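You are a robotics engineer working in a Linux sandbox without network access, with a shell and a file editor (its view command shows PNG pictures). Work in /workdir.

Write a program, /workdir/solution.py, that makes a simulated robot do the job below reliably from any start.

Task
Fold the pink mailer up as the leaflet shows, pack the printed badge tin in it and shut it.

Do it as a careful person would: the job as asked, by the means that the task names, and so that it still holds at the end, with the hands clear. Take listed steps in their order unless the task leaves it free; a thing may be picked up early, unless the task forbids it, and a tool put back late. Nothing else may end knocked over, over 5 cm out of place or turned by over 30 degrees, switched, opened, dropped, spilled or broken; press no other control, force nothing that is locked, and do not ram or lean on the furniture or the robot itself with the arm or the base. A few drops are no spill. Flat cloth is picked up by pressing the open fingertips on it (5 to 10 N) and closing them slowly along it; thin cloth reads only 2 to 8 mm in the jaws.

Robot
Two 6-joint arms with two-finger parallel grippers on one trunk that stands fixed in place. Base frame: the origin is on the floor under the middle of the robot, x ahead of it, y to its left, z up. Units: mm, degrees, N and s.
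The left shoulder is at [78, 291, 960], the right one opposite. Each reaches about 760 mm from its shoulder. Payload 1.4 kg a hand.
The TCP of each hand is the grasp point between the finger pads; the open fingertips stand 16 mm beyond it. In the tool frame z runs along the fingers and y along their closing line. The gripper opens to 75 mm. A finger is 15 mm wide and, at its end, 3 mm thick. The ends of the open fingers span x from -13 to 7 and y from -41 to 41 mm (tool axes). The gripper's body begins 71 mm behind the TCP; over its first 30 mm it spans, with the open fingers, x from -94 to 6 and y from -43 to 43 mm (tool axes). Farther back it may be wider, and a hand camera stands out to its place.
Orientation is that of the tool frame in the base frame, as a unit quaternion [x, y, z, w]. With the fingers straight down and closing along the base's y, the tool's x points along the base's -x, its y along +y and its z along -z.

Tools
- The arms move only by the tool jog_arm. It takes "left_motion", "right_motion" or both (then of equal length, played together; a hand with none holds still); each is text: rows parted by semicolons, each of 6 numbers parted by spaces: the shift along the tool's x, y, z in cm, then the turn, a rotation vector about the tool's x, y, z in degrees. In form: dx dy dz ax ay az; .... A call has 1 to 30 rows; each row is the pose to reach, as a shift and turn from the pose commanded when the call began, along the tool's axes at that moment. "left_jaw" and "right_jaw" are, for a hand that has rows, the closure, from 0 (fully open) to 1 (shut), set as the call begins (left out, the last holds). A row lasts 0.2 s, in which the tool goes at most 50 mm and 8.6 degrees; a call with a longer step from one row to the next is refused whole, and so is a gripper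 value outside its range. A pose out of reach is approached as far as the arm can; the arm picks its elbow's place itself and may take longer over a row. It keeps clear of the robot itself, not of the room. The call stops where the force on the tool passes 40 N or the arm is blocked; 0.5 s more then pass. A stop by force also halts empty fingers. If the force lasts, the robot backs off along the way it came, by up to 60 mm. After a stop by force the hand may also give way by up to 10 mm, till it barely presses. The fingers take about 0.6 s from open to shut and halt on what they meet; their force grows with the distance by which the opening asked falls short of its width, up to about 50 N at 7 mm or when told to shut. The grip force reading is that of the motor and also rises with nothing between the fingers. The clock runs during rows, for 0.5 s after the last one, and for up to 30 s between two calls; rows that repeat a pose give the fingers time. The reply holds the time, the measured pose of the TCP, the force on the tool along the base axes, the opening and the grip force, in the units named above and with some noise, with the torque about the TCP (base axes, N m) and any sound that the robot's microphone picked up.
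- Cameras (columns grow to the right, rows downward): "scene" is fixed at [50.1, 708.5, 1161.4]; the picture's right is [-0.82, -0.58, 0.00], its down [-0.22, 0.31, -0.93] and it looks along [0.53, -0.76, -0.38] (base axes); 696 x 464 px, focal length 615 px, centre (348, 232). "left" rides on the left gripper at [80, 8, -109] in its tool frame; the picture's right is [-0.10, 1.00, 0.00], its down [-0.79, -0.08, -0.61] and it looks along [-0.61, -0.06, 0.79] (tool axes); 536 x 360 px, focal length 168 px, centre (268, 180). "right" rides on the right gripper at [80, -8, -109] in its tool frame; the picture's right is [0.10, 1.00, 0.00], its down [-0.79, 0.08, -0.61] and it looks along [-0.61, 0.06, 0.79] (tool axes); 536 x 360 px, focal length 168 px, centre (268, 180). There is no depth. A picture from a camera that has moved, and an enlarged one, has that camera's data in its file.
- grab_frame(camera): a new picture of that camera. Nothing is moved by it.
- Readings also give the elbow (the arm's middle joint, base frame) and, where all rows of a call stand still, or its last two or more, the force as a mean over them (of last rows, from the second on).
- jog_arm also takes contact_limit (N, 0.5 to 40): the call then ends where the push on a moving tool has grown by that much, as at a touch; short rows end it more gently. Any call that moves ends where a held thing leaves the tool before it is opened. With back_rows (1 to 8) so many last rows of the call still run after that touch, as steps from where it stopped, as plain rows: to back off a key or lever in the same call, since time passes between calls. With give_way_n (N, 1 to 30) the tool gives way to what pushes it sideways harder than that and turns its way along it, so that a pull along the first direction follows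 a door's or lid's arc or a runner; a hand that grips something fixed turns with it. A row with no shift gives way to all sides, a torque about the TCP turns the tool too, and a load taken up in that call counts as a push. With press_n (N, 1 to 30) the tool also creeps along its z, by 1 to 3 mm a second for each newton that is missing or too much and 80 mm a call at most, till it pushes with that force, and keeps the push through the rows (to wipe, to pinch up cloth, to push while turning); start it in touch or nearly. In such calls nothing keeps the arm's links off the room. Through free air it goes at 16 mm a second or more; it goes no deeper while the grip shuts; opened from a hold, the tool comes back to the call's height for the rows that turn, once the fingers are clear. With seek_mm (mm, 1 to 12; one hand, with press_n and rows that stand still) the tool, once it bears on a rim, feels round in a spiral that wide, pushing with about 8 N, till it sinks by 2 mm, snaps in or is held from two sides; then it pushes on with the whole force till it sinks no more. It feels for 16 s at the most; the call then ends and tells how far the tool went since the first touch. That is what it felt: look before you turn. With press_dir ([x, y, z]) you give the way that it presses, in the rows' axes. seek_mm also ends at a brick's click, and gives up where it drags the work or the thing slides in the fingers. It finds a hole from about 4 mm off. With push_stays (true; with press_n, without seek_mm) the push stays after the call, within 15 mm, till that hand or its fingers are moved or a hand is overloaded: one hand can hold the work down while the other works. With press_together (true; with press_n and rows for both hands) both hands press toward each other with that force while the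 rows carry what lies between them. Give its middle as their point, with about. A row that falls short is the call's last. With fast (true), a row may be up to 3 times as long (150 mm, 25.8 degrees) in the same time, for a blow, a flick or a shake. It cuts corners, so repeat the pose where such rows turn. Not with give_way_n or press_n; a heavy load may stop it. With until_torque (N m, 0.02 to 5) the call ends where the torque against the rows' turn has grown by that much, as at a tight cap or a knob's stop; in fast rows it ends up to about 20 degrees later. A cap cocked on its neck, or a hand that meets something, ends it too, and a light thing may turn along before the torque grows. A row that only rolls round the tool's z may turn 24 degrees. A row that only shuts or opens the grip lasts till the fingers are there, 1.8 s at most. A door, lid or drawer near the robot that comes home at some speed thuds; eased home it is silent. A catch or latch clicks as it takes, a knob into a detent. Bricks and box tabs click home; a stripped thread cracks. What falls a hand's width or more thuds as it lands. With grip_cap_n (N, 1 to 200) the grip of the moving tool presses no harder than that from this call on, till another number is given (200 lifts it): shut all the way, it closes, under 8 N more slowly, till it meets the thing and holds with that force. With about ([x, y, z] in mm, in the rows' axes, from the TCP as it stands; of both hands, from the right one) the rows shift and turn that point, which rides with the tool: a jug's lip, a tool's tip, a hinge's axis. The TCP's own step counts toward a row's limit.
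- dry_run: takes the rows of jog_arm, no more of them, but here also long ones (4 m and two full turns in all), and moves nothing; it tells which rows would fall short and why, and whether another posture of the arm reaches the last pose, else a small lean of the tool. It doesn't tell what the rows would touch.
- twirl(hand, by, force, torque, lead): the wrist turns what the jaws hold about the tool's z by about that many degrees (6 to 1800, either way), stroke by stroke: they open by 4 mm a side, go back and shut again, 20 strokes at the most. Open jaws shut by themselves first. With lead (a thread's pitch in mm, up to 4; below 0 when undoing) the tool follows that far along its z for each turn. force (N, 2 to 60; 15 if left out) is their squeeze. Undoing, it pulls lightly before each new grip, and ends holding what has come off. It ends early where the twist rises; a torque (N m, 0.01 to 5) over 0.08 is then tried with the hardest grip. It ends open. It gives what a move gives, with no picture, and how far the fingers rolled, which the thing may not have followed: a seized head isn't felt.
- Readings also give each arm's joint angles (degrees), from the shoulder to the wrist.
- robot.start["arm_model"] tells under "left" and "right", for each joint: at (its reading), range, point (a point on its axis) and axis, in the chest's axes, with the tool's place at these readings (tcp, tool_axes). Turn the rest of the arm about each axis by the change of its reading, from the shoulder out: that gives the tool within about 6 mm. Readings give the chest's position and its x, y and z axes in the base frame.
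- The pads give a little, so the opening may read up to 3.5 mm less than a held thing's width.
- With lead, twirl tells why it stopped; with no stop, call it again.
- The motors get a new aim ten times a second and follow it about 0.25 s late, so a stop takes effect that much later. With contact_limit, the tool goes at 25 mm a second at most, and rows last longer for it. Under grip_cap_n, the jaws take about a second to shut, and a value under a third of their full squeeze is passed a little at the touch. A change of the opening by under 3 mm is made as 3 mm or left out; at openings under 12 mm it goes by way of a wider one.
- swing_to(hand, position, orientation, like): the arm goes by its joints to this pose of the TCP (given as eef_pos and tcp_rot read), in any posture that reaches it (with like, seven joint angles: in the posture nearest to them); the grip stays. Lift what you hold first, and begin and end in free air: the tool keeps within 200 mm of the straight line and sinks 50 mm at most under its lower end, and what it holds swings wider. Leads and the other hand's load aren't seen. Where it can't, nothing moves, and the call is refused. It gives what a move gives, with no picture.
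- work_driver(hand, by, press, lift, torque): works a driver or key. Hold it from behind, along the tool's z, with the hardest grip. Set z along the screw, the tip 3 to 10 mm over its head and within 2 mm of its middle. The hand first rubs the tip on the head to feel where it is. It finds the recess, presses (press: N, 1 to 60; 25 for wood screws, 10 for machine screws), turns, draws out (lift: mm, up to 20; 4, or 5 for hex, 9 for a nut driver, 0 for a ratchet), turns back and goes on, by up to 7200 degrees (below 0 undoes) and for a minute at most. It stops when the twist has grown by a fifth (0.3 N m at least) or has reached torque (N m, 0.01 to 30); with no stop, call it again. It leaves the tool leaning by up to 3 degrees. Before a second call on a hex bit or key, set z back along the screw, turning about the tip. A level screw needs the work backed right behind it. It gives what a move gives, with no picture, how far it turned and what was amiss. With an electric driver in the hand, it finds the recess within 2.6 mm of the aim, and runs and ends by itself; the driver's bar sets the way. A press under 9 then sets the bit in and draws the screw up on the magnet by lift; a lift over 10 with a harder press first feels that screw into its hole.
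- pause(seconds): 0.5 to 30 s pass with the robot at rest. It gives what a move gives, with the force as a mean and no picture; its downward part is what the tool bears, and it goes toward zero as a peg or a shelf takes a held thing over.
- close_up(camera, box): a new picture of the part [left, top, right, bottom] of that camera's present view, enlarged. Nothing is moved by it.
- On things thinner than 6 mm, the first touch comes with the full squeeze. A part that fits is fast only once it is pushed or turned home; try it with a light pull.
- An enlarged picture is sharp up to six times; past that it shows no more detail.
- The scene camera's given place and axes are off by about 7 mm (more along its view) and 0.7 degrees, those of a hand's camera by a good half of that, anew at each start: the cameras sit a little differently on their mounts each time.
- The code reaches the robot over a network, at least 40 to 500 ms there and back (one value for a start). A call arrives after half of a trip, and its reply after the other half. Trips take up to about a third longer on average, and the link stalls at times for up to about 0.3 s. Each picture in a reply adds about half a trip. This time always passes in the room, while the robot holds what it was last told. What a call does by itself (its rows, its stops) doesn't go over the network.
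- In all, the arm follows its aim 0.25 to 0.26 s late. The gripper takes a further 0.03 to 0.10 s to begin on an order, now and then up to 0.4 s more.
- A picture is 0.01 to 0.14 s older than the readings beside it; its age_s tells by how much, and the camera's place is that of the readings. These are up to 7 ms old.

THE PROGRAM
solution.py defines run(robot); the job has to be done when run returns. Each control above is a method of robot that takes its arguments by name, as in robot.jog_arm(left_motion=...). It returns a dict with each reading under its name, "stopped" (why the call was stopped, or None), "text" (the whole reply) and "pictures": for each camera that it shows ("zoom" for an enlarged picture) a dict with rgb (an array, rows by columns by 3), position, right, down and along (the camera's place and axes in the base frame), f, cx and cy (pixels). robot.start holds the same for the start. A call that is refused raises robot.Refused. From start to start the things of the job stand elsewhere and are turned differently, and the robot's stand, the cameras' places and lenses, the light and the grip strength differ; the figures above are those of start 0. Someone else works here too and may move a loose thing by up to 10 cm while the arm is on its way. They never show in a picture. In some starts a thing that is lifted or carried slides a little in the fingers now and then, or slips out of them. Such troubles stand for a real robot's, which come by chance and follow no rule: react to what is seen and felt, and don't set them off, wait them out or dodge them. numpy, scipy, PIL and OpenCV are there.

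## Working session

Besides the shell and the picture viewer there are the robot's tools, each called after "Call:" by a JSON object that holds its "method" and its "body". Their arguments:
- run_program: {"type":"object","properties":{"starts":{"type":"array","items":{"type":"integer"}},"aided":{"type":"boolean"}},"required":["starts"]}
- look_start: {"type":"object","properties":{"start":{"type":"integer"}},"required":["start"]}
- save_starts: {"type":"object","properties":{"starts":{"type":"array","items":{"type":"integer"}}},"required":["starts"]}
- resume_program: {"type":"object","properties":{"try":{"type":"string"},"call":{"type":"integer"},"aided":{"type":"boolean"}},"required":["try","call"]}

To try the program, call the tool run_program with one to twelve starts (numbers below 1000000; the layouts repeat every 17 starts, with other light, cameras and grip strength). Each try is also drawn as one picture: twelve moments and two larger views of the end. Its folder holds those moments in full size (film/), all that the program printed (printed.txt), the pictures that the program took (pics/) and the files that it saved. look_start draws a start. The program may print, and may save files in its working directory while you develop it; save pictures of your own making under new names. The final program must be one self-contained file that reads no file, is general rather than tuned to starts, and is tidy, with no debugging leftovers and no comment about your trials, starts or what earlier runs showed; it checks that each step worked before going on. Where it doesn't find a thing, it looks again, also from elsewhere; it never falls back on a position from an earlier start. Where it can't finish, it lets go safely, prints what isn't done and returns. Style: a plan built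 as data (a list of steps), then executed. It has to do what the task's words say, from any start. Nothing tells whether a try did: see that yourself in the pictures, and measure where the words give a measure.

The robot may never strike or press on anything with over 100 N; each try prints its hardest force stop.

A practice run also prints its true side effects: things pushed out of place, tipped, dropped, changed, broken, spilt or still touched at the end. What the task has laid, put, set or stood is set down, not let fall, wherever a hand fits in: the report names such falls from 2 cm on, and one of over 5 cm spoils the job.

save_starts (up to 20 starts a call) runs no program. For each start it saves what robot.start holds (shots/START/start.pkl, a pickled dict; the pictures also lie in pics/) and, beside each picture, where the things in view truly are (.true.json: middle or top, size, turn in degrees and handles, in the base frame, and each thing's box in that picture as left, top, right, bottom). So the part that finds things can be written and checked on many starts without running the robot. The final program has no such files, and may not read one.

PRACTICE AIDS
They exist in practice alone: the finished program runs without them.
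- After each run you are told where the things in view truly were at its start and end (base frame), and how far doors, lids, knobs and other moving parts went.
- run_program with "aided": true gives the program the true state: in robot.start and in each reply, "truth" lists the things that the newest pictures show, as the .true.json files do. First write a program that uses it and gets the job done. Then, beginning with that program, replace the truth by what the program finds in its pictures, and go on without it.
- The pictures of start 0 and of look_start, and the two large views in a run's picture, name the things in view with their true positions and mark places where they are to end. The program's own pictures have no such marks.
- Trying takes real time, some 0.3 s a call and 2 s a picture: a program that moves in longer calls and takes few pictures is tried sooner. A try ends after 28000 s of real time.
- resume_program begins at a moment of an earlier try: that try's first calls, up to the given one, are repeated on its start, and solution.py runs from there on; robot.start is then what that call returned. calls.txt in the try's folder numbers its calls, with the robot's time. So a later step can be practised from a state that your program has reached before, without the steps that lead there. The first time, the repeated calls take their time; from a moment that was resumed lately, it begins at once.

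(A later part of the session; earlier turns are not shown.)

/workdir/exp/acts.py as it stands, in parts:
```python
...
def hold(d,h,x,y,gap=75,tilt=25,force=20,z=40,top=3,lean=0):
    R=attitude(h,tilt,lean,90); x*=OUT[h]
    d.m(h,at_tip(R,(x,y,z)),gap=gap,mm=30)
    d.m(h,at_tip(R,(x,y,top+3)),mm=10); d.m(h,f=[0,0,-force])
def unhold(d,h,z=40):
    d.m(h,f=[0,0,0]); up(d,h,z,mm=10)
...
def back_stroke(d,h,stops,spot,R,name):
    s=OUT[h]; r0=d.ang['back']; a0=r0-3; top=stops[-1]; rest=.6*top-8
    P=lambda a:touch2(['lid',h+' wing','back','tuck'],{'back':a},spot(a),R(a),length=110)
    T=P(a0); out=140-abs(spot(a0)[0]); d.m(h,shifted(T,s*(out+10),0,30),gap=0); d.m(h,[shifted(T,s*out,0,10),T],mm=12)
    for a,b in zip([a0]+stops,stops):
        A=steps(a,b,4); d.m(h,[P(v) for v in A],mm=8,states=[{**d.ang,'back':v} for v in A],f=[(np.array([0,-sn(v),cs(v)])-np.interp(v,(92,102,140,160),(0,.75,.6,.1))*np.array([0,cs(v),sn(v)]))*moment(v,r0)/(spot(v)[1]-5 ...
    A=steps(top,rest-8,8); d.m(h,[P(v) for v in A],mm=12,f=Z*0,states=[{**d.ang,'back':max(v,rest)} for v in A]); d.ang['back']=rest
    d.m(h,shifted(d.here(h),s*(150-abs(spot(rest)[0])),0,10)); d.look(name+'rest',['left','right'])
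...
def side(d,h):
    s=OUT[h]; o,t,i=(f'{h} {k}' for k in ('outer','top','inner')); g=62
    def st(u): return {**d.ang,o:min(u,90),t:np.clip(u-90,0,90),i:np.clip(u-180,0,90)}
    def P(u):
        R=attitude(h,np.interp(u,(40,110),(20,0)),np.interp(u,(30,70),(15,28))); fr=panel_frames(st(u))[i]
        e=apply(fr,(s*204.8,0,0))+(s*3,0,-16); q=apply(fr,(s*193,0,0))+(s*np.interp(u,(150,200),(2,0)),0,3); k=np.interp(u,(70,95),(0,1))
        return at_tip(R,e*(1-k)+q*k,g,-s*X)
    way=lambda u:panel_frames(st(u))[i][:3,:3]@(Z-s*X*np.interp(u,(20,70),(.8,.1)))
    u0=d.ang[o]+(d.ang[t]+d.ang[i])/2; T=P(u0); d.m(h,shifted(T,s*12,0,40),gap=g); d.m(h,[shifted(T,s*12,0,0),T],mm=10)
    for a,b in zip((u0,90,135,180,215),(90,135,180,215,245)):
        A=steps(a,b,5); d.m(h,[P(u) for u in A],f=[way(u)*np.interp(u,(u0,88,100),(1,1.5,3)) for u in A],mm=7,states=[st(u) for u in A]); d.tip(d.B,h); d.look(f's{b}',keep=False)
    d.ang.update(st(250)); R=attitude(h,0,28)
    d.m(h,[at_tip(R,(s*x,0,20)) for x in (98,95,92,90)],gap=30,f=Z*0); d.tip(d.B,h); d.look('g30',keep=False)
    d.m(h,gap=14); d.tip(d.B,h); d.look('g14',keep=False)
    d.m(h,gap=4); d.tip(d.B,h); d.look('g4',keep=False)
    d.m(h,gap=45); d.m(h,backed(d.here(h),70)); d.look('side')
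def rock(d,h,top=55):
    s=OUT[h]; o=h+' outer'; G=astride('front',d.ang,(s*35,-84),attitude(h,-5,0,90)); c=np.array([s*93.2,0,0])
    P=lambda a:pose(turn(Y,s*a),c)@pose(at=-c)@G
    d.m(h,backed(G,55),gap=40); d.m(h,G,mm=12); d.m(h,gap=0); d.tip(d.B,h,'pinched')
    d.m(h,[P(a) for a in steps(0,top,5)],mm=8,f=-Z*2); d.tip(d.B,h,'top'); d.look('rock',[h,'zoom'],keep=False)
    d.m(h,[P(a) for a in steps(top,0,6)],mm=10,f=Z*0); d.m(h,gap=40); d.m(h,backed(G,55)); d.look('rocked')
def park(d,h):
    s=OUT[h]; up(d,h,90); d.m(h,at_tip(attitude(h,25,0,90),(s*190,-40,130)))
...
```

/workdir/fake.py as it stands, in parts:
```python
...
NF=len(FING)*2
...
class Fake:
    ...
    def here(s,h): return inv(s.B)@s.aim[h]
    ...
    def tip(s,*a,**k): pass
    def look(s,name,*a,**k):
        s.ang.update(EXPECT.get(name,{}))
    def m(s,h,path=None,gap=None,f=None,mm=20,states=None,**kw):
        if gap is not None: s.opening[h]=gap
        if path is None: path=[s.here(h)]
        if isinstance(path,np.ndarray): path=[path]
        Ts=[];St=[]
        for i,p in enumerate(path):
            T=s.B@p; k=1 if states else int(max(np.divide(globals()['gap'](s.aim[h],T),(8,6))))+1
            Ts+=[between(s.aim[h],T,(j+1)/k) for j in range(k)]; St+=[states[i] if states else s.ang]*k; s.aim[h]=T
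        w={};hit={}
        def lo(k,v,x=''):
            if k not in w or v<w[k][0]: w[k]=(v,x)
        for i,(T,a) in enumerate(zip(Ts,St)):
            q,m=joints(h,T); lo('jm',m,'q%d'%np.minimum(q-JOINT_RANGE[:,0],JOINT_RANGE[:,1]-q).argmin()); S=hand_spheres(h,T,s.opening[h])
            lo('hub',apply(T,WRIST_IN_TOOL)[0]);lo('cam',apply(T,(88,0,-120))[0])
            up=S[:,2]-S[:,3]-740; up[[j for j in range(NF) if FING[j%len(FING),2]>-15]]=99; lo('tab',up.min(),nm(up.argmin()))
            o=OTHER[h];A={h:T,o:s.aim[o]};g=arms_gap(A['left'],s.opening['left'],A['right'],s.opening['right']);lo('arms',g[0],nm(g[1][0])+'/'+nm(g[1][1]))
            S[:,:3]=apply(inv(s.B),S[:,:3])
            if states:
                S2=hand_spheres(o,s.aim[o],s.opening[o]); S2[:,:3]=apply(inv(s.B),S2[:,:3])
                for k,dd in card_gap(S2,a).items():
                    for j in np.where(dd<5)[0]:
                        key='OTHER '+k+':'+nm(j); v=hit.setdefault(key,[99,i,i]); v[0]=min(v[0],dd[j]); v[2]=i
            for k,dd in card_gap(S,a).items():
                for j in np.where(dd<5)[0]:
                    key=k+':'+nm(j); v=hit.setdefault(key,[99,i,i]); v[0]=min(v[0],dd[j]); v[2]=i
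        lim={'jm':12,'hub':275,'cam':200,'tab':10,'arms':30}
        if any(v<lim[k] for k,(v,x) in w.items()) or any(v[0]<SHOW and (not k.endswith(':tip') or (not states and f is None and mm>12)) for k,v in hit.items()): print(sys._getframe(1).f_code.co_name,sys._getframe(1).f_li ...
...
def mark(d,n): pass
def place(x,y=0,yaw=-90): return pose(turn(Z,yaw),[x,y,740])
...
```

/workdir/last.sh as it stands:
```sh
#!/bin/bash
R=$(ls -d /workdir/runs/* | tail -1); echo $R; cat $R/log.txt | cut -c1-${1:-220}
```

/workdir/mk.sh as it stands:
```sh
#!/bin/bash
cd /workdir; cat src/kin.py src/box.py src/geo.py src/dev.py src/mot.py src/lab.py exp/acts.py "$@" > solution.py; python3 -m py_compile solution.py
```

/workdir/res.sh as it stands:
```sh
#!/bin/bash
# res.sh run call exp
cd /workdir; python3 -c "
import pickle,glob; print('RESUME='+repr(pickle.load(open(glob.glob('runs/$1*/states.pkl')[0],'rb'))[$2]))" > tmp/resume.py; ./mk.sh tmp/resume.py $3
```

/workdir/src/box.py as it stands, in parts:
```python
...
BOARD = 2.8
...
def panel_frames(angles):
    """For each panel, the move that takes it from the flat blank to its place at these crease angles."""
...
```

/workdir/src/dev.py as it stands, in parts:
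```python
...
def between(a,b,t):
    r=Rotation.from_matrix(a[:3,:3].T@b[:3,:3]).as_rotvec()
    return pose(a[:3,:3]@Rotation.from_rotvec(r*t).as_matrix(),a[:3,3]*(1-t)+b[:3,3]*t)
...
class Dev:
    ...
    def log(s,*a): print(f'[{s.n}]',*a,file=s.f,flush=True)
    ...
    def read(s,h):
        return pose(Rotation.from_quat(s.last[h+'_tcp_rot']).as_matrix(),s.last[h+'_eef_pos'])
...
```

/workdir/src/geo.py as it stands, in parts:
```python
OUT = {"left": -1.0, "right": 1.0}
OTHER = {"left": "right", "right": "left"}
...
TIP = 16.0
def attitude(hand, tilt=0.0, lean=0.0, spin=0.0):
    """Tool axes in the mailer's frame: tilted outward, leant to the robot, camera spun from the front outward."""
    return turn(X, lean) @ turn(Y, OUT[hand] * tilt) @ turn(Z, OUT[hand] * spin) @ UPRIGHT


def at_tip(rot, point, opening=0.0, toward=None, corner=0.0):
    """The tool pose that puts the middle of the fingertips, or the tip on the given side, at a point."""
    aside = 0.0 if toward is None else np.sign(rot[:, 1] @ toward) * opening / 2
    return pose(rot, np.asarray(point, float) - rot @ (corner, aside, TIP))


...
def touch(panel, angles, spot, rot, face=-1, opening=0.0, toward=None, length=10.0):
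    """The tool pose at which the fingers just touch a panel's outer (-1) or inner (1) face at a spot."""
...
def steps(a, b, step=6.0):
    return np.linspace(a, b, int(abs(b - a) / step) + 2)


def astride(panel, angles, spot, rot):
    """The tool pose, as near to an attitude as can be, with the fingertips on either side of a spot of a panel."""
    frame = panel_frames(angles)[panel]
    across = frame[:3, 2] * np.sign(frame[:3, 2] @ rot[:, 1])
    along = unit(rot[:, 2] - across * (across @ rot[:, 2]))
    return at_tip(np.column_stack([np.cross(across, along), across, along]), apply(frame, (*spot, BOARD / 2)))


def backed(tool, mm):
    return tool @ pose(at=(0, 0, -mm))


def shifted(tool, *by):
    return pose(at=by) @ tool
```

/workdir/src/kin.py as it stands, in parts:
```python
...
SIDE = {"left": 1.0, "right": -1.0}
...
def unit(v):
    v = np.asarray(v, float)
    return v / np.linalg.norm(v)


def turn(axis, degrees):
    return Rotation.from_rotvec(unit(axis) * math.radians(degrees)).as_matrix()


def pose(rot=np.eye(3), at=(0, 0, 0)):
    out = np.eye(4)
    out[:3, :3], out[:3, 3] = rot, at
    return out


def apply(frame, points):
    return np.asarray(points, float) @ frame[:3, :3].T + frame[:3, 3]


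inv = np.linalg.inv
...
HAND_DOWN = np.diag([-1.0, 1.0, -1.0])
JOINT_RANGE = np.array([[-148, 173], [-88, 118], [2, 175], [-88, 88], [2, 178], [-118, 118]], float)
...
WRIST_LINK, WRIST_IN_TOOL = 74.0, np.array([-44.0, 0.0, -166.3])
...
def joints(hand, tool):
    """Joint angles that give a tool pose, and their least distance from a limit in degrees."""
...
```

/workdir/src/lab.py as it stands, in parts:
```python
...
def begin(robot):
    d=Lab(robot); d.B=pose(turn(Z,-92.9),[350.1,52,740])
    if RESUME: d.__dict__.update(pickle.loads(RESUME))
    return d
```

Call:
{"method": "resume_program", "body": {"try": "038_start10", "call": 283, "aided": true}}

```text
start 10: the program ran to its end; ended at 592 s after 20 calls; force stops 0; side effects: shop mailer is still touched; picture: runs/040_start10/film.png
truly, at the start (base frame, mm): pink mailer middle [350.0, 52.0, 741.0], turned -93.0 degrees; printed badge tin middle [387.0, -255.0, 752.0], turned 137.0 degrees; pink mailer inside top [354.0, 52.0, 743.0], turned -93.0 degrees; pink mailer front wall middle [267.0, 56.0, 741.0], turned to 0.0 degrees (shut 90.0, open 0.0); pink mailer right inner wall middle [341.0, -127.0, 741.0], turned to 0.0 degrees (shut 90.0, open 0.0); pink mailer left outer wall middle [356.0, 172.0, 741.0], turned to -0.0 degrees (shut 90.0, open 0.0); pink mailer left front ear middle [274.0, 171.0, 741.0], turned to -0.0 degrees (shut 90.0, open 0.0); pink mailer right wall top middle [343.0, -98.0, 741.0], turned to 0.0 degrees (shut 90.0, open 0.0); pink mailer back wall middle [433.0, 48.0, 741.0], turned to -0.0 degrees (shut 90.0, open 0.0); pink mailer left wall top middle [357.0, 202.0, 741.0], turned to 0.0 degrees (shut 90.0, open 0.0); pink mailer right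 outer wall middle [344.0, -68.0, 741.0], turned to -0.0 degrees (shut 90.0, open 0.0); pink mailer left back ear middle [437.0, 163.0, 741.0], turned to 0.0 degrees (shut 90.0, open 0.0); pink mailer right front ear middle [263.0, -58.0, 741.0], turned to -0.0 degrees (shut 90.0, open 0.0); pink mailer left inner wall middle [359.0, 231.0, 741.0], turned to 0.0 degrees (shut 90.0, open 0.0); pink mailer right back ear middle [426.0, -66.0, 741.0], turned to 0.0 degrees (shut 90.0, open 0.0); pink mailer lid middle [514.0, 44.0, 741.0], turned to -0.0 degrees (shut 90.0, open 0.0)
truly, at the end (base frame, mm): pink mailer middle [393.0, 43.0, 741.0], turned -84.0 degrees; printed badge tin middle [387.0, -255.0, 752.0], turned 137.0 degrees; pink mailer inside top [397.0, 43.0, 743.0], turned -84.0 degrees; pink mailer left front ear middle [352.0, 128.0, 768.0], turned to 93.3 degrees (shut 90.0, open 0.0); pink mailer right wall top middle [402.0, -47.0, 795.0], turned to 80.2 degrees (shut 90.0, open 0.0); pink mailer left back ear middle [417.0, 135.0, 768.0], turned to 91.1 degrees (shut 90.0, open 0.0); pink mailer right front ear middle [370.0, -50.0, 768.0], turned to 89.5 degrees (shut 90.0, open 0.0); pink mailer left outer wall middle [382.0, 160.0, 753.0], turned to 26.6 degrees (shut 90.0, open 0.0); pink mailer front wall middle [336.0, 37.0, 768.0], turned to 88.0 degrees (shut 90.0, open 0.0); pink mailer right inner wall middle [402.0, -43.0, 770.0], turned to 99.0 degrees (shut 90.0, open 0.0); pink mailer right outer wall middle [403.0, -50.0, 768.0], turned to 89.5 degrees (shut 90.0, open 0.0); pink mailer back wall middle [451.0, 49.0, 768.0], turned to 88.0 degrees (shut 90.0, open 0.0); pink mailer left wall top middle [379.0, 186.0, 767.0],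 turned to 1.0 degrees (shut 90.0, open 0.0); pink mailer right lid wing middle [463.0, -52.0, 851.0], turned to 1.4 degrees (shut 90.0, open 0.0); pink mailer left inner wall middle [377.0, 212.0, 781.0], turned to 1.0 degrees (shut 90.0, open 0.0); pink mailer lid middle [454.0, 49.0, 849.0], turned to -0.1 degrees (shut 90.0, open 0.0)
truly, parts that move: pink mailer front wall turns from 90 (shut) to 0 (open) degrees: 0 at the start, 0 to 88 on the way, 88 at the end; pink mailer right inner wall turns from 90 (shut) to 0 (open) degrees: 0 at the start, 0 to 110.6 on the way, 99 at the end; pink mailer left outer wall turns from 90 (shut) to 0 (open) degrees: -0 at the start, -0 to 26.6 on the way, 26.6 at the end; pink mailer left front ear turns from 90 (shut) to 0 (open) degrees: -0 at the start, -0 to 93.3 on the way, 93.3 at the end; pink mailer right wall top turns from 90 (shut) to 0 (open) degrees: 0 at the start, 0 to 80.2 on the way, 80.2 at the end; pink mailer back wall turns from 90 (shut) to 0 (open) degrees: -0 at the start, -0 to 88 on the way, 88 at the end; pink mailer left wall top turns from 90 (shut) to 0 (open) degrees: 0 at the start, 0 to 1 on the way, 1 at the end; pink mailer right outer wall turns from 90 (shut) to 0 (open) degrees: -0 at the start, -0 to 90.3 on the way, 89.5 at the end
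```

```bash
cd /workdir && ./last.sh
```

```text
/workdir/runs/040_start10
[286]  r aim [89.5 -0.  20. ] err [ 1.6 -0.1 -1.2] F [ 2.4 -3.2  1.9] gap 8.5
[288] p BOX [393.4  42.8] -84.4 z 741.0 tilt 0 front=87 back=86 lfe=93 lbe=91 lo=27 lt=1 li=1 rfe=90 rw=1 ro=90 rt=70 ri=111
[289]  r aim [89.5 -0.  20. ] err [ 1.6  0.  -1.2] F [ 3.2 -3.6  0.7] gap 9.2
[289] 8.1
[291] cap BOX [393.5  42.8] -84.3 z 741.0 tilt 0 front=87 back=86 lfe=93 lbe=91 lo=27 lt=1 li=1 rfe=90 rw=1 ro=90 rt=70 ri=110
[292] heard: click, click
[292]  r aim [89.5 -0.  16. ] err [ 0.9 -2.  -0.4] F [ 0.6 -1.5  5.8] gap 9.4
[294] seat8 BOX [393.6  42.9] -84.3 z 741.0 tilt 0 front=88 back=88 lfe=93 lbe=91 lo=27 lt=1 li=1 rfe=90 rw=1 ro=90 rt=80 ri=100
[295]  r aim [89.5 -0.  16. ] err [  1.8  -7.3 -12.2] F [-1.9  2.3 11.7] gap 9.4
[297] seat16 BOX [393.6  42.9] -84.3 z 741.0 tilt 0 front=88 back=88 lfe=93 lbe=91 lo=27 lt=1 li=1 rfe=90 rw=1 ro=90 rt=80 ri=100
[302] seated BOX [393.6  42.9] -84.3 z 741.0 tilt 0 front=88 back=88 lfe=93 lbe=91 lo=27 lt=1 li=1 rfe=90 rw=1 ro=90 rt=80 ri=99
[303] MARK seated
```

```bash
cd /workdir
python3 - <<'E'
s=open('/workdir/exp/acts.py').read()
a=s.index("    d.m(h,[at_tip(R,(s*x,0,20)) for x in (98,95,92,90)]"); b=s.index("def rock")
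s=s[:a]+'''    d.m(h,[at_tip(R,(s*x,0,18)) for x in (98,95,92,90)],gap=30,f=Z*0); d.m(OTHER[h],f=-Z*6); T=d.here(h)
    d.m(h,gap=0); d.tip(d.B,h); d.m(h,gap=0,grip_cap_n=6); d.m(h,shifted(T,0,0,-4),f=-Z*9); d.m(h,f=Z*0)
    d.m(h,gap=45,grip_cap_n=200); d.m(h,backed(T,70)); d.look('side')
'''+s[b:]
s=s.replace("d.tip(d.B,h); d.look(f's{b}',keep=False)","d.tip(d.B,h)")
s+='''
def clamp(d,h,x=55,tilt=45,force=12):
    G=astride('front',d.ang,(OUT[h]*x,-88),attitude(h,tilt,0,90))
    d.m(h,shifted(G,0,0,50),gap=28); d.m(h,G,mm=10); d.m(h,gap=0); d.m(h,f=-Z*force)
def unclamp(d,h):
    d.m(h,f=Z*0); d.m(h,gap=28); d.m(h,shifted(d.here(h),0,0,50),mm=12)
def carry(d,h,B,force=12):
    G=d.here(h); d.m(h,f=Z*0); d.m(h,[inv(d.B)@between(d.B,B,t)@shifted(G,0,0,z) for t,z in ((0,4),(.25,4),(.5,4),(.75,4),(1,4),(1,0))],mm=15); d.B=B; d.m(h,f=-Z*force)
def tuck1(d,h,top=56,tilt=35):
    s=OUT[h]; l0=d.ang.get('lid',0); st=lambda t:{**d.ang,'tuck':t,'lid':l0-t/6}
    G=inv(panel_frames(st(0))['tuck'])@astride('tuck',st(0),(s*10,243),attitude(h,tilt,0,90)); P=lambda t:panel_frames(st(t))['tuck']@G
    d.m(h,backed(P(0),50),gap=50); d.m(h,P(0),mm=12); d.m(h,gap=0); d.tip(d.B,h)
    A=steps(0,top,5); d.m(h,[P(t) for t in A],mm=6,states=[st(t) for t in A],f=Y*2.5); d.tip(d.B,h); d.look('t1top',[OTHER[h],'zoom'],keep=False)
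    A=steps(top,top*.45,8); d.m(h,[P(t) for t in A],f=Z*0,states=[st(t) for t in A]); d.ang['tuck']=top*.45; d.m(h,gap=50); d.m(h,backed(d.here(h),50)); d.look('t1',['left','right','zoom'])
def tuck2(d,h,top=145):
    s=OUT[h]; t0=d.ang['tuck']; st=lambda t:{**d.ang,'tuck':t}; E=lambda t:apply(panel_frames(st(t))['tuck'],(s*25,266.8,0))
    def P(t):
        R=attitude(h,np.interp(t,(70,140),(50,30)),np.interp(t,(90,150),(0,22))); return pose(R,E(t)-R@(-24,0,TIP-20))
    H=np.array([s*25,57,54]); C=apply(panel_frames(d.ang)['lid'],(s*25,219.1,1.4))
    def F(t):
        u=unit(H-E(t)); return u*min(10,3.1*min(t-t0+20,25+.42*t)/abs(np.cross(C-E(t),u)[0]))
    d.m(h,shifted(P(t0),0,0,35),gap=0); d.m(h,P(t0),mm=8)
    for a,b in zip((t0,60,100),(60,100,top)):
        A=steps(a,b,5); d.m(h,[P(t) for t in A],mm=5,f=[F(t) for t in A],states=[st(t) for t in A]); d.tip(d.B,h); d.look(f't2_{b}',[OTHER[h],'zoom'],keep=False)
    A=steps(top,70,8); d.m(h,[P(t) for t in A],f=Z*0,states=[st(max(t,80)) for t in A]); d.ang['tuck']=80; d.m(h,shifted(d.here(h),s*40,0,25)); d.look('t2',['left','right','zoom'])
def wing(d,h,spin=-90,tilt=58):
    s=OUT[h]; k=h+' wing'; a0=d.ang.get(k,0); g=62; R=attitude(h,tilt,0,spin); ang=dict(d.ang)
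    st=lambda a:{**ang,k:a,'lid':ang.get('lid',0)+np.interp(a,(a0,a0+12,90),(0,7,0))}
    P=lambda a:touch(k,st(a),(s*np.interp(a,(60,150),(114,118)),168),R,opening=g,toward=-Y,length=50)
    T=P(a0-15); d.m(h,backed(T,50),gap=g); d.m(h,T,mm=12)
    for a,b in zip((a0-15,45,100),(45,100,148)):
        A=steps(a,b,6); d.m(h,[P(v) for v in A],mm=6,f=[panel_frames(st(v))[k][:3,2]*np.interp(v,(a0,a0+10,150),(0,2.5,4.5)) for v in A],states=[st(max(v,a0)) for v in A]); d.tip(d.B,h); d.look(f'w{h[0]}{b}',[h,'zoom'],keep=False)
    G=at_tip(R,apply(panel_frames(ang)['lid'],(s*48,168,4)))
    d.m(h,[G]*3,gap=20,f=Z*0,states=[st(160)]*3); d.ang=st(172); d.m(h,gap=7); d.tip(d.B,h); d.look(f'w{h[0]}top',[h,'zoom'],keep=False)
    d.m(h,[shifted(G,0,-22,0)]*2,gap=75); d.m(h,backed(d.here(h),70),mm=12); d.look(f'w{h[0]}')
'''
open('/workdir/exp/acts.py','w').write(s)
E
cat > site.py <<'E'
E
rm site.py; cat > sites.py <<'E'
from fake import *
class Rec(Fake):
    def __init__(s,ang): super().__init__(np.eye(4),ang); s.P={'left':[],'right':[]}
    def m(s,h,path=None,**k):
        if path is None: return
        if isinstance(path,np.ndarray): path=[path]
        s.P[h]+=list(path[::3])+[path[-1]]; s.aim[h]=path[-1]
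def score(r,B):
    m=99;hub=999;cam=999;w=''
    for h in SIDE:
        for p in r.P[h]:
            T=B@p; q,v=joints(h,T)
            if v<m: m=v; w=h[0]+str(np.minimum(q-JOINT_RANGE[:,0],JOINT_RANGE[:,1]-q).argmin())
            hub=min(hub,apply(T,WRIST_IN_TOOL)[0]); cam=min(cam,apply(T,(88,0,-120))[0])
    return m,w,min(hub-260,cam-190)
def table(r,xs=(350,390),ys=(-120,-60,0,60,120,180,240),yaws=(-130,-110,-90,-70,-50)):
    for x in xs:
        print('x',x,' y:',*[f'{y:9d}' for y in ys])
        for a in yaws: print(f'yaw {a:5d}',*['%4.0f%s%3s'%(m,w,'' if b>0 else '%.0f'%b) for m,w,b in (score(r,place(x,y,a)) for y in ys)])
BUILT=dict(front=88,back=88,**{f'{h} {k}':90 for h in SIDE for k in ('front ear','back ear','outer','top','inner')})
if __name__=='__main__': exec(sys.argv[1])
E
python3 sites.py "
r=Rec(BUILT); clamp(r,'right'); tuck1(r,'left'); print('T1'); table(r)
r=Rec({**BUILT,'tuck':26}); clamp(r,'right'); tuck2(r,'left'); print('T2'); table(r)
for sp,t in ((-90,58),(90,68)):
  r=Rec({**BUILT,'tuck':80}); clamp(r,'right'); wing(r,'left',sp,t); print('W',sp); table(r,xs=(370,))
"
```

```text
T1
x 350  y:      -120       -60         0        60       120       180       240
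yaw  -130  -43l3-57  -28l3-57  -24l3-57  -29l3-57  -22l3-57  -22l3-57  -36l5-57
yaw  -110  -17l3-22   -9l3-22    1l3-22    1l3-22   -2l3-22   -7l3-22  -12l3-22
yaw   -90    9l3      23l3      25l3      21l3      16l3       9l3       2l3   
yaw   -70    4r5      21r5      36r5      36l2      28l2      24l2      16l3   
yaw   -50  -19r5 -6   -8r5 -6    4r5 -6   15r5 -6   25r5 -6   24l2 -6   13r3 -6
x 390  y:      -120       -60         0        60       120       180       240
yaw  -130  -58l3-17  -43l3-17  -31l3-17  -28l3-17  -33l3-17  -37l3-17  -41l3-17
yaw  -110  -32l3     -19l3     -14l3     -14l3     -13l3     -16l3     -22l3   
yaw   -90   -5l3       8l3      17l3      15l3      11l3       5l3      -3l3   
yaw   -70    4r5      18r5      32r5      34l3      29l3      22l3      15l3   
yaw   -50  -19r5      -9r5       1r5      11r5      20r5      15r3      -2r3   
T2
x 350  y:      -120       -60         0        60       120       180       240
yaw  -130  -30l3-57  -20l3-57  -25l3-57  -24l3-57  -24l3-57  -28l3-57  -33l3-57
yaw  -110    8l3-22   15r2-22   19l3-22   11l3-22    3l3-22   -7l3-22  -15l3-22
yaw   -90   27r2      27r2      31r2      38r2      29l3      17l3       4l3   
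yaw   -70    4r5      21r5      36r5      40l2      35l2      33l2      26l3   
yaw   -50  -19r5-11   -8r5-11    4r5-11   15r5-11   25r5-11   26l2-11   13r3-11
x 390  y:      -120       -60         0        60       120       180       240
yaw  -130  -47l3-17  -35l3-17  -27l3-17  -33l3-17  -38l3-17  -43l3-17  -47l3-17
yaw  -110   -9l3       2l3       7l3       1l3      -6l3     -15l3     -25l3   
yaw   -90   28l4      37r2      40r2      35l3      25l3      13l3       1l3   
yaw   -70    4r5      18r5      32r5      43r5      41l4      38l4      27l3   
yaw   -50  -19r5      -9r5       1r5      11r5      20r5      15r3      -2r3   
W -90
x 370  y:      -120       -60         0        60       120       180       240
yaw  -130  -76l3-37  -70l3-37  -65l3-37  -63l3-37  -63l3-37  -66l3-37  -71l3-37
yaw  -110  -12l3 -2  -11l3 -2  -18l3 -2  -25l3 -2  -31l3 -2  -35l3 -2  -44l3 -2
yaw   -90  -19l5      -8l5       6l5      20l3       5l3     -11l3     -33l3   
yaw   -70  -43l5     -36l5     -26l5     -11l5       9l5      22l3       6l3   
yaw   -50  -62l5-46  -58l5-46  -50l5-46  -40l5-46  -25l5-46   -4l5-46    6r3-46
W 90
x 370  y:      -120       -60         0        60       120       180       240
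yaw  -130  -79l3-37  -72l3-37  -66l3-37  -63l3-37  -62l3-37  -63l3-37  -68l3-37
yaw  -110  -13l3 -2  -18l3 -2  -29l3 -2  -38l3 -2  -44l3 -2  -49l3 -2  -55l3 -2
yaw   -90   24l4      21l4      20l4       4l5     -11l5     -27l3     -47l3   
yaw   -70    4r5      19r5      24l2      20l4      13l5      -6l5     -18l5   
yaw   -50  -19r5-33   -8r5-33    3r5-33    5l2-33    6l2-33   14l2-33   -1l5-33
```

```bash
cd /workdir && cat >> exp/acts.py <<'E'
def pack(d,h,at,yaw):
    Bi=inv(d.B); cands=[pose(turn(Z,yaw+k*180)@HAND_DOWN,(*at,740+8+TIP)) for k in (0,1)]
    G=Bi@max(cands,key=lambda T:joints(h,T)[1])
    d.m(h,backed(G,70),gap=75); d.m(h,G,mm=10); d.m(h,gap=51); d.tip(d.B,h); d.log(d.last.get(h+'_finger_force')); d.m(h,backed(G,80),mm=12)
    T=at_tip(attitude(h,0,0,90),(0,-6,8+BOARD))
    d.m(h,backed(T,80)); d.look('over',keep=False); d.m(h,T,mm=10); d.m(h,gap=66); d.m(h,backed(T,80),mm=12); d.look('packed')
E
python3 sites.py "
B=place(390,43,-84)
d=Fake(B,BUILT); park(d,'right'); park(d,'left'); pack(d,'right',(387,-255),137); clamp(d,'right'); tuck1(d,'left');tuck2(d,'left')
for sp,t in ((-90,58),(90,68)):
  print(sp); d=Fake(B,{**BUILT,'tuck':80}); park(d,'right'); park(d,'left');clamp(d,'right'); wing(d,'left',sp,t)
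"
```

```text
None
pack 168 r 38 jm=8q3 | tuck:rail=-10@20-32 right wing:fing=-5@21-24 lid:fing=-5@23-30 tuck:fing=-6@23-30
pack 168 r 11 jm=9q3 | tuck:arm=0@7-10
pack 168 r 1  | front:fing=5@0-0 tuck:arm=0@0-0
pack 168 r 11 jm=8q3 | tuck:arm=0@0-2
clamp 131 r 7  | right outer:fing=4@6-6 right top:fing=0@6-6 right inner:fing=0@6-6
clamp 131 r 1  | front:tip=-1@0-0 front:fing=-1@0-0 right front ear:fing=4@0-0 right outer:fing=4@0-0 right top:fing=0@0-0 right inner:fing=0@0-0
clamp 131 r 1  | front:fing=-1@0-0 right front ear:fing=4@0-0 right outer:fing=4@0-0 right top:fing=0@0-0 right inner:fing=0@0-0
tuck1 139 l 26  | tuck:tip=1@18-20
tuck1 139 l 1  | tuck:tip=-1@0-0 tuck:fing=-1@0-0
tuck1 140 l 13  | OTHER front:fing=-1@0-12 OTHER right front ear:fing=4@0-12 OTHER right outer:fing=4@0-12 OTHER right top:fing=0@0-12 OTHER right inner:fing=0@0-12 tuck:fing=-1@0-12
tuck1 141 l 5  | OTHER front:fing=-1@0-4 OTHER right front ear:fing=4@0-4 OTHER right outer:fing=4@0-4 OTHER right top:fing=0@0-4 OTHER right inner:fing=0@0-4 tuck:fing=-1@0-4
tuck2 149 l 5  | tuck:fing=-2@3-4
tuck2 151 l 8  | OTHER front:fing=-1@0-7 OTHER right front ear:fing=4@0-7 OTHER right outer:fing=4@0-7 OTHER right top:fing=0@0-7 OTHER right inner:fing=0@0-7 tuck:fing=-2@0-7
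tuck2 151 l 10  | OTHER front:fing=-1@0-9 OTHER right front ear:fing=4@0-9 OTHER right outer:fing=4@0-9 OTHER right top:fing=0@0-9 OTHER right inner:fing=0@0-9 tuck:fing=-1@0-9
tuck2 151 l 11  | OTHER front:fing=-1@0-10 OTHER right front ear:fing=4@0-10 OTHER right outer:fing=4@0-10 OTHER right top:fing=0@0-10 OTHER right inner:fing=0@0-10 tuck:fing=-1@0-10 lid:fing=3@10-10
tuck2 152 l 11  | OTHER front:fing=-1@0-10 OTHER right front ear:fing=4@0-10 OTHER right outer:fing=4@0-10 OTHER right top:fing=0@0-10 OTHER right inner:fing=0@0-10 lid:fing=3@0-0 tuck:fing=-1@0-10
-90
clamp 131 r 7  | right outer:fing=4@6-6 right top:fing=0@6-6 right inner:fing=0@6-6
clamp 131 r 1  | front:tip=-1@0-0 front:fing=-1@0-0 right front ear:fing=4@0-0 right outer:fing=4@0-0 right top:fing=0@0-0 right inner:fing=0@0-0
clamp 131 r 1  | front:fing=-1@0-0 right front ear:fing=4@0-0 right outer:fing=4@0-0 right top:fing=0@0-0 right inner:fing=0@0-0
wing 157 l 30 jm=7q3 | 
wing 159 l 12  | OTHER front:fing=-1@0-11 OTHER right front ear:fing=4@0-11 OTHER right outer:fing=4@0-11 OTHER right top:fing=0@0-11 OTHER right inner:fing=0@0-11 left wing:fing=0@2-9
wing 159 l 11  | OTHER front:fing=-1@0-10 OTHER right front ear:fing=4@0-10 OTHER right outer:fing=4@0-10 OTHER right top:fing=0@0-10 OTHER right inner:fing=0@0-10
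wing 159 l 10 jm=12q5 | OTHER front:fing=-1@0-9 OTHER right front ear:fing=4@0-9 OTHER right outer:fing=4@0-9 OTHER right top:fing=0@0-9 OTHER right inner:fing=0@0-9 lid:fing=4@9-9
wing 161 l 3 jm=9q5 | OTHER front:fing=-1@0-2 OTHER right front ear:fing=4@0-2 OTHER right outer:fing=4@0-2 OTHER right top:fing=0@0-2 OTHER right inner:fing=0@0-2 left wing:fing=2@0-2
wing 161 l 1 jm=9q5 | lid:tip=-1@0-0 lid:fing=-1@0-0 left wing:tip=-0@0-0 left wing:fing=-1@0-0
wing 162 l 4 jm=8q5 | 
wing 162 l 9 jm=10q5 | 
90
clamp 131 r 7  | right outer:fing=4@6-6 right top:fing=0@6-6 right inner:fing=0@6-6
clamp 131 r 1  | front:tip=-1@0-0 front:fing=-1@0-0 right front ear:fing=4@0-0 right outer:fing=4@0-0 right top:fing=0@0-0 right inner:fing=0@0-0
clamp 131 r 1  | front:fing=-1@0-0 right front ear:fing=4@0-0 right outer:fing=4@0-0 right top:fing=0@0-0 right inner:fing=0@0-0
wing 159 l 12  | OTHER front:fing=-1@0-11 OTHER right front ear:fing=4@0-11 OTHER right outer:fing=4@0-11 OTHER right top:fing=0@0-11 OTHER right inner:fing=0@0-11 left wing:fing=-0@2-11
wing 159 l 11  | OTHER front:fing=-1@0-10 OTHER right front ear:fing=4@0-10 OTHER right outer:fing=4@0-10 OTHER right top:fing=0@0-10 OTHER right inner:fing=0@0-10 left wing:fing=5@0-0
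wing 159 l 10  | OTHER front:fing=-1@0-9 OTHER right front ear:fing=4@0-9 OTHER right outer:fing=4@0-9 OTHER right top:fing=0@0-9 OTHER right inner:fing=0@0-9 tuck:fing=-1@6-8 left wing:fing=4@8-9 lid:fing=3@9-9
wing 161 l 3  | OTHER front:fing=-1@0-2 OTHER right front ear:fing=4@0-2 OTHER right outer:fing=4@0-2 OTHER right top:fing=0@0-2 OTHER right inner:fing=0@0-2 lid:fing=4@0-2 tuck:fing=-4@0-2 left wing:fing=1@0-2
wing 161 l 1  | lid:tip=-1@0-0 lid:fing=-2@0-0 tuck:fing=-3@0-0 left wing:tip=-0@0-0 left wing:fing=-1@0-0
```

```bash
cd /workdir && python3 - <<'E'
s=open('/workdir/exp/acts.py').read()
s=s.replace("def clamp(d,h,x=55,tilt=45","def clamp(d,h,x=45,tilt=38")
s=s.replace("def wing(d,h,spin=-90,tilt=58)","def wing(d,h,spin=90,tilt=70)").replace("(114,118)),168)","(112,115)),157)").replace("(s*48,168,4)","(s*51,157,4)")
s=s.replace("cands=[pose(turn(Z,yaw+k*180)@HAND_DOWN,(*at,740+8+TIP)) for k in (0,1)]","cands=[at_tip(turn(Z,yaw+k*180)@attitude(h,25,0,90),(*at,740+9)) for k in (0,1)]")
s=s.replace("T=at_tip(attitude(h,0,0,90),(0,-6,8+BOARD))","T=at_tip(attitude(h,25,0,90),(0,-8,9+BOARD))")
s=s.replace("d.m(h,backed(G,80),mm=12)","d.m(h,shifted(G,0,0,80),mm=12)").replace("d.m(h,backed(T,80)); d.look('over'","d.m(h,[shifted(T,OUT[h]*220,0,80),shifted(T,0,0,70)]); d.look('over'").replace("d.m(h,gap=66); d.m(h,backed(T,80),mm=12)","d.m(h,gap=66); d.m(h,shifted(T,0,0,70),mm=12)")
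open('/workdir/exp/acts.py','w').write(s)
s=open('/workdir/fake.py').read()
s=s.replace("for j in np.where(dd<5)[0]:\n                        key='OTHER","for j in np.where(dd<5)[0]:\n                        if k in ('front','floor') and j<NF: continue\n                        key='OTHER")
open('/workdir/fake.py','w').write(s)
E
python3 sites.py "
B=place(390,43,-84)
d=Fake(B,BUILT); park(d,'right'); park(d,'left'); pack(d,'right',(387,-255),137); clamp(d,'right')
d=Fake(B,{**BUILT,'tuck':80}); park(d,'right'); park(d,'left');clamp(d,'right'); wing(d,'left')
"
cat > exp/e14.py <<'E'
def run(robot):
    d=begin(robot)
    park(d,'right'); unhold(d,'left',70); park(d,'left')
    hold(d,'right',42,-8,gap=30,tilt=30,force=16,lean=7,z=70); d.look('held')
    h='left'; d.m(h,at_tip(attitude(h,20),(-230,0,110))); side(d,h); park(d,'left'); unhold(d,'right',70); park(d,'right'); mark(d,'built')
    pack(d,'right',(387,-255),137); clamp(d,'right'); d.look('clamped'); mark(d,'packed')
    d.m('left',at_tip(attitude('left',35,0,90),(-150,20,220))); tuck1(d,'left'); mark(d,'t1'); tuck2(d,'left'); mark(d,'t2')
E
./res.sh 040 303 exp/e14.py
```

```text
None
pack 168 r 9  | tuck:arm=-0@6-8
pack 168 r 1  | front:fing=2@0-0 tuck:arm=-0@0-0
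pack 168 r 9  | front:fing=4@0-0 tuck:arm=0@0-1
clamp 131 r 1  | front:tip=-1@0-0 front:fing=-1@0-0
clamp 131 r 1  | front:fing=-1@0-0
clamp 131 r 1  | front:tip=-1@0-0 front:fing=-1@0-0
clamp 131 r 1  | front:fing=-1@0-0
wing 159 l 12  | left wing:fing=-0@2-10
wing 159 l 10  | lid:fing=5@9-9
wing 161 l 3  | lid:fing=4@0-2 tuck:fing=1@0-2 left wing:fing=2@0-2
wing 161 l 1  | lid:tip=-1@0-0 lid:fing=-3@0-0 tuck:fing=0@0-0 left wing:tip=0@0-0 left wing:fing=-2@0-0
```

```bash
cd /workdir && sed -i 's/attitude(h,25,0,90),(\*at/attitude(h,35,0,90),(*at/; s/T=at_tip(attitude(h,25,0,90),(0,-8,9/T=at_tip(attitude(h,35,0,90),(0,-5,9/' exp/acts.py && python3 sites.py "
B=place(390,43,-84)
d=Fake(B,BUILT); park(d,'right'); park(d,'left'); pack(d,'right',(387,-255),137)
" && ./res.sh 040 303 exp/e14.py
```

```text
None
pack 168 r 9  | tuck:arm=-4@4-8
pack 168 r 1  | front:fing=3@0-0 tuck:arm=-4@0-0
pack 168 r 9  | tuck:arm=-3@0-3
```

Call:
{"method": "resume_program", "body": {"try": "040_start10", "call": 303, "aided": true}}

```text
start 10: the program ran to its end; ended at 765 s after 87 calls; force stops 0; side effects: shop mailer front is still touched; picture: runs/041_start10/film.png
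truly, at the start (base frame, mm): pink mailer middle [350.0, 52.0, 741.0], turned -93.0 degrees; printed badge tin middle [387.0, -255.0, 752.0], turned 137.0 degrees; pink mailer inside top [354.0, 52.0, 743.0], turned -93.0 degrees; pink mailer front wall middle [267.0, 56.0, 741.0], turned to 0.0 degrees (shut 90.0, open 0.0); pink mailer right inner wall middle [341.0, -127.0, 741.0], turned to 0.0 degrees (shut 90.0, open 0.0); pink mailer left outer wall middle [356.0, 172.0, 741.0], turned to -0.0 degrees (shut 90.0, open 0.0); pink mailer left front ear middle [274.0, 171.0, 741.0], turned to -0.0 degrees (shut 90.0, open 0.0); pink mailer right wall top middle [343.0, -98.0, 741.0], turned to 0.0 degrees (shut 90.0, open 0.0); pink mailer back wall middle [433.0, 48.0, 741.0], turned to -0.0 degrees (shut 90.0, open 0.0); pink mailer left wall top middle [357.0, 202.0, 741.0], turned to 0.0 degrees (shut 90.0, open 0.0); pink mailer right outer wall middle [344.0, -68.0, 741.0], turned to -0.0 degrees (shut 90.0, open 0.0); pink mailer left back ear middle [437.0, 163.0, 741.0], turned to 0.0 degrees (shut 90.0, open 0.0); pink mailer right front ear middle [263.0, -58.0, 741.0], turned to -0.0 degrees (shut 90.0, open 0.0); pink mailer left inner wall middle [359.0, 231.0, 741.0], turned to 0.0 degrees (shut 90.0, open 0.0); pink mailer right back ear middle [426.0, -66.0, 741.0], turned to 0.0 degrees (shut 90.0, open 0.0); pink mailer lid middle [514.0, 44.0, 741.0], turned to -0.0 degrees (shut 90.0, open 0.0)
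truly, at the end (base frame, mm): pink mailer middle [388.0, 41.0, 741.0], turned -84.0 degrees; printed badge tin middle [389.0, 49.0, 755.0], turned -85.0 degrees; pink mailer inside top [392.0, 41.0, 743.0], turned -84.0 degrees; pink mailer front wall middle [332.0, 35.0, 768.0], turned to 89.5 degrees (shut 90.0, open 0.0); pink mailer right inner wall middle [397.0, -45.0, 770.0], turned to 98.9 degrees (shut 90.0, open 0.0); pink mailer right wall top middle [397.0, -49.0, 795.0], turned to 80.2 degrees (shut 90.0, open 0.0); pink mailer right outer wall middle [397.0, -52.0, 768.0], turned to 89.5 degrees (shut 90.0, open 0.0); pink mailer tuck flap middle [427.0, 44.0, 908.0], turned to 82.1 degrees (shut 90.0, open 0.0); pink mailer right back ear middle [429.0, -46.0, 767.0], turned to 89.5 degrees (shut 90.0, open 0.0); pink mailer left lid wing middle [437.0, 147.0, 851.0], turned to 0.2 degrees (shut 90.0, open 0.0); pink mailer back wall middle [445.0, 46.0, 768.0], turned to 89.2 degrees (shut 90.0, open 0.0); pink mailer lid middle [447.0, 46.0, 849.0], turned to -1.4 degrees (shut 90.0, open 0.0); pink mailer right lid wing middle [457.0, -54.0, 851.0], turned to 1.3 degrees (shut 90.0, open 0.0); pink mailer left inner wall middle [380.0, 127.0, 770.0], turned to 98.6 degrees (shut 90.0, open 0.0); pink mailer left wall top middle [379.0, 130.0, 795.0], turned to 80.5 degrees (shut 90.0, open 0.0); pink mailer left outer wall middle [379.0, 134.0, 768.0], turned to 89.5 degrees (shut 90.0, open 0.0)
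truly, parts that move: pink mailer front wall turns from 90 (shut) to 0 (open) degrees: 0 at the start, 0 to 89.5 on the way, 89.5 at the end; pink mailer right inner wall turns from 90 (shut) to 0 (open) degrees: 0 at the start, 0 to 110.6 on the way, 98.9 at the end; pink mailer left outer wall turns from 90 (shut) to 0 (open) degrees: -0 at the start, -0 to 90.5 on the way, 89.5 at the end; pink mailer left front ear turns from 90 (shut) to 0 (open) degrees: -0 at the start, -0 to 93.3 on the way, 89.5 at the end; pink mailer right wall top turns from 90 (shut) to 0 (open) degrees: 0 at the start, 0 to 80.2 on the way, 80.2 at the end; pink mailer back wall turns from 90 (shut) to 0 (open) degrees: -0 at the start, -0 to 89.4 on the way, 89.2 at the end; pink mailer left wall top turns from 90 (shut) to 0 (open) degrees: 0 at the start, 0 to 98.6 on the way, 80.5 at the end; pink mailer right outer wall turns from 90 (shut) to 0 (open) degrees: -0 at the start, -0 to 90.3 on the way, 89.5 at the end
```

```bash
cd /workdir && ./last.sh | sed 's/lfe.*li=[0-9]* //; s/ro=.*//'
```

```text
/workdir/runs/041_start10
[314] held BOX [393.9  43.3] -84.4 z 741.0 tilt 0 front=88 back=88 rfe=90 rw=1 
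[318]  l aim [-127.6    1.4  100. ] err [ 3.7  1.5 -0.4] F [-2.9 -2.   0.2] gap 62.3
[319]  l aim [-94.2  -0.   91.5] err [ 3.9  0.1 -1.9] F [-3.6 -2.3  1.2] gap 62.3
[320]  l aim [-78.3   0.   58.9] err [-0.5 -0.8 -3.1] F [-0.2  0.7  3.7] gap 62.6
[321]  l aim [-83.9   0.   35.9] err [-3.  -2.2 -2.8] F [-0.  -1.5  3.5] gap 62.6
[322]  l aim [-99.2  -0.   22.1] err [-3.7 -1.7 -2.2] F [ 2.5 -0.3  2.9] gap 62.8
[325]  l aim [-90.   0.  18.] err [0.1 1.9 2. ] F [-2.8 -2.4  3.3] gap 8.5
[327] heard: click, click
[332] side BOX [395.   43.2] -84.4 z 741.0 tilt 0 front=89 back=89 rw=1 
[339] MARK built
[342]  r aim [296. -37.   9.] err [-0.   1.2 -0.1] F [ 0.2 -2.8  0.6] gap 54.5
[342] 19.9
[347] over BOX [395.   43.3] -84.4 z 741.0 tilt 0 front=89 back=89 tuck=-1 rw=1 
[352] packed BOX [389.   40.7] -84.5 z 741.0 tilt 0 front=89 back=89 lid=-1 tuck=-1 rw=1 
[358] clamped BOX [388.   40.7] -84.5 z 742.0 tilt 0 front=89 back=89 lid=-1 rw=1 
[359] MARK packed
[363]  l aim [-10.   61.4 187.8] err [-1.5 -0.5 -3.9] F [-1.7 -2.   0.9] gap 2.1
[364]  l aim [-10.   61.6 178.9] err [-2.7 -0.2 -0.9] F [2.2 3.6 0.1] gap 2.3
[366] t1top BOX [388.1  40.5] -84.4 z 741.0 tilt 0 front=89 back=88 lid=-5 tuck=52 rbe=90 rw=1 
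[372] t1 BOX [388.   40.6] -84.4 z 742.0 tilt 0 front=89 back=89 lid=-1 tuck=22 rbe=90 rw=1 
[373] MARK t1
[376]  l aim [ -9.7  -2.6 177.5] err [-2.   5.5  1.8] F [0.2 3.9 6.5] gap 0.0
[378] t2_60 BOX [388.   40.6] -84.4 z 741.0 tilt 0 front=89 back=89 lid=-2 tuck=54 rbe=90 rw=1 
[379]  l aim [-11.8  -8.4 142.6] err [-3.3  3.6 -5.3] F [1.  2.3 2.9] gap 0.0
[381] t2_100 BOX [388.   40.6] -84.4 z 741.0 tilt 0 front=90 back=89 lid=-2 tuck=104 lo=90 lt=80 li=99 rbe=90 rw=1 
[382]  l aim [-15.   16.1 102.5] err [-4.6  3.7 -5.3] F [-0.4 -2.8  7.9] gap 0.0
[384] t2_145 BOX [388.1  40.6] -84.4 z 741.0 tilt 0 front=90 back=89 lid=-3 tuck=147 lbe=90 lo=90 lt=80 li=99 rbe=90 
[389] t2 BOX [388.   40.6] -84.4 z 741.0 tilt 0 front=90 back=89 lid=-1 tuck=82 rbe=90 rw=1 
[390] MARK t2
```

```bash
cd /workdir
cat >> exp/acts.py <<'E'
def backstop(d,h):
    s=OUT[h]; R=turn(Z,s*5)@attitude(h,50); T=at_tip(R,(s*18,67,2))
    d.m(h,[shifted(T,s*130,0,60),shifted(T,s*90,14,15),shifted(T,0,10,10)],gap=0); d.m(h,T,mm=6); d.m(h,f=-Z*10)
def shut(d,h,t1=108,dt=23,top=73):
    s=OUT[h]; a0,t0=d.ang.get('lid',0),d.ang['tuck']; g=32; st=lambda a,t:{**d.ang,'lid':a,'tuck':t}
    P=lambda a,t:at_tip(attitude(h,35,np.clip(a+t/2-90,-12,30),90),apply(panel_frames(st(a,t))['tuck'],(-s*22,219.1+dt,0)),g,-Y,corner=5)
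    def F(a,t):
        fr=panel_frames(st(a,t))['tuck'][:3,:3]; return fr[:,2]*3.1*(t-t0+20)/dt+fr[:,1]*np.interp(a,(a0,a0+10),(0,2))
    T=P(a0,t0); d.m(h,[shifted(T,s*130,0,35),shifted(T,0,0,25)],gap=g); d.m(h,T,mm=8)
    S=[(a0+(t-t0)/4,t) for t in steps(t0,t1,5)]; d.m(h,[P(*v) for v in S],f=[F(*v) for v in S],states=[st(*v) for v in S])
    for a,b in zip((S[-1][0],30,58),(30,58,top)):
        S=[(v,t1) for v in steps(a,b,3)]; d.m(h,[P(*v) for v in S],f=[F(*v) for v in S],states=[st(*v) for v in S]); d.tip(d.B,h); d.look(f'c{b}',[h,'zoom'],keep=False)
    d.ang=st(top,100); d.m(h,f=Z*0); d.m(h,shifted(backed(d.here(h),35),0,-6,0),mm=8); d.look('in',['left','right','zoom'])
    R=attitude(h,20,0,0); d.m(h,at_tip(R,(0,-35,125)),gap=0); d.m(h,at_tip(R,(0,-38,57)),mm=6,f=-Z*3); d.look('down',keep=False); d.m(h,f=-Z*12); d.tip(d.B,h); d.look('pressed',keep=False); unhold(d,h,120); d.look('shut',['left','right','zoom'])
E
python3 sites.py "
B=place(388,41,-84)
d=Fake(B,{**BUILT,'tuck':82,'left wing':95}); park(d,'right'); park(d,'left');clamp(d,'left'); carry(d,'left',place(385,20,-96)); wing(d,'right')
print();d=Fake(place(385,20,-96),{**BUILT,'tuck':82,'left wing':95,'right wing':95}); park(d,'right'); park(d,'left'); backstop(d,'left'); shut(d,'right')
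"
cat > exp/e15.py <<'E'
def run(robot):
    d=begin(robot)
    d.m('left',[shifted(d.here('left'),-90,0,0),at_tip(attitude('left',60,0,60),(-190,50,130))]); wing(d,'left'); mark(d,'wl')
    unclamp(d,'right'); d.m('right',shifted(d.here('right'),120,0,0)); park(d,'left'); d.look('free'); clamp(d,'left'); carry(d,'left',pose(turn(Z,-96),[385,20,740])); d.look('carried')
    d.m('right',at_tip(attitude('right',60,0,90),(190,50,130))); wing(d,'right'); mark(d,'wr')
E
./res.sh 041 390 exp/e15.py
```

```text
clamp 131 l 1  | front:tip=-1@0-0 front:fing=-1@0-0
clamp 131 l 1  | front:fing=-1@0-0
carry 135 l 1  | front:fing=-1@0-0
carry 135 l 6  | front:tip=-3@0-5 front:fing=-3@0-5
carry 135 l 1  | front:fing=-1@0-0
wing 159 r 12  | right wing:fing=-0@2-10
wing 159 r 10  | lid:fing=5@9-9
wing 161 r 3  | lid:fing=4@0-2 tuck:fing=0@0-2 right wing:fing=2@0-2
wing 161 r 1  | lid:tip=-1@0-0 lid:fing=-3@0-0 tuck:fing=-0@0-0 right wing:tip=0@0-0 right wing:fing=-2@0-0

backstop 171 l 2  | back:fing=3@1-1 lid:rail=4@1-1
backstop 171 l 1  | back:fing=3@0-0 lid:rail=4@0-0
shut 177 r 36 jm=7q3 | 
shut 177 r 4 jm=8q3 | 
shut 178 r 7  | OTHER back:fing=3@0-6 OTHER lid:rail=4@0-0
shut 180 r 9  | OTHER back:fing=3@0-8
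shut 180 r 11  | OTHER back:fing=3@0-10
shut 180 r 7 hub=259 | OTHER back:fing=3@0-6
shut 181 r 1 hub=259 | tuck:fing=3@0-0
shut 181 r 5 hub=237 | 
shut 182 r 18 hub=243 | 
shut 182 r 9  | lid:fing=-5@5-8 tuck:fing=0@5-8
shut 182 r 1  | lid:fing=-5@0-0 tuck:fing=0@0-0
unhold 8 r 1  | lid:fing=-5@0-0 tuck:fing=0@0-0
up 2 r 8  | lid:fing=-4@0-2 tuck:fing=0@0-2
```

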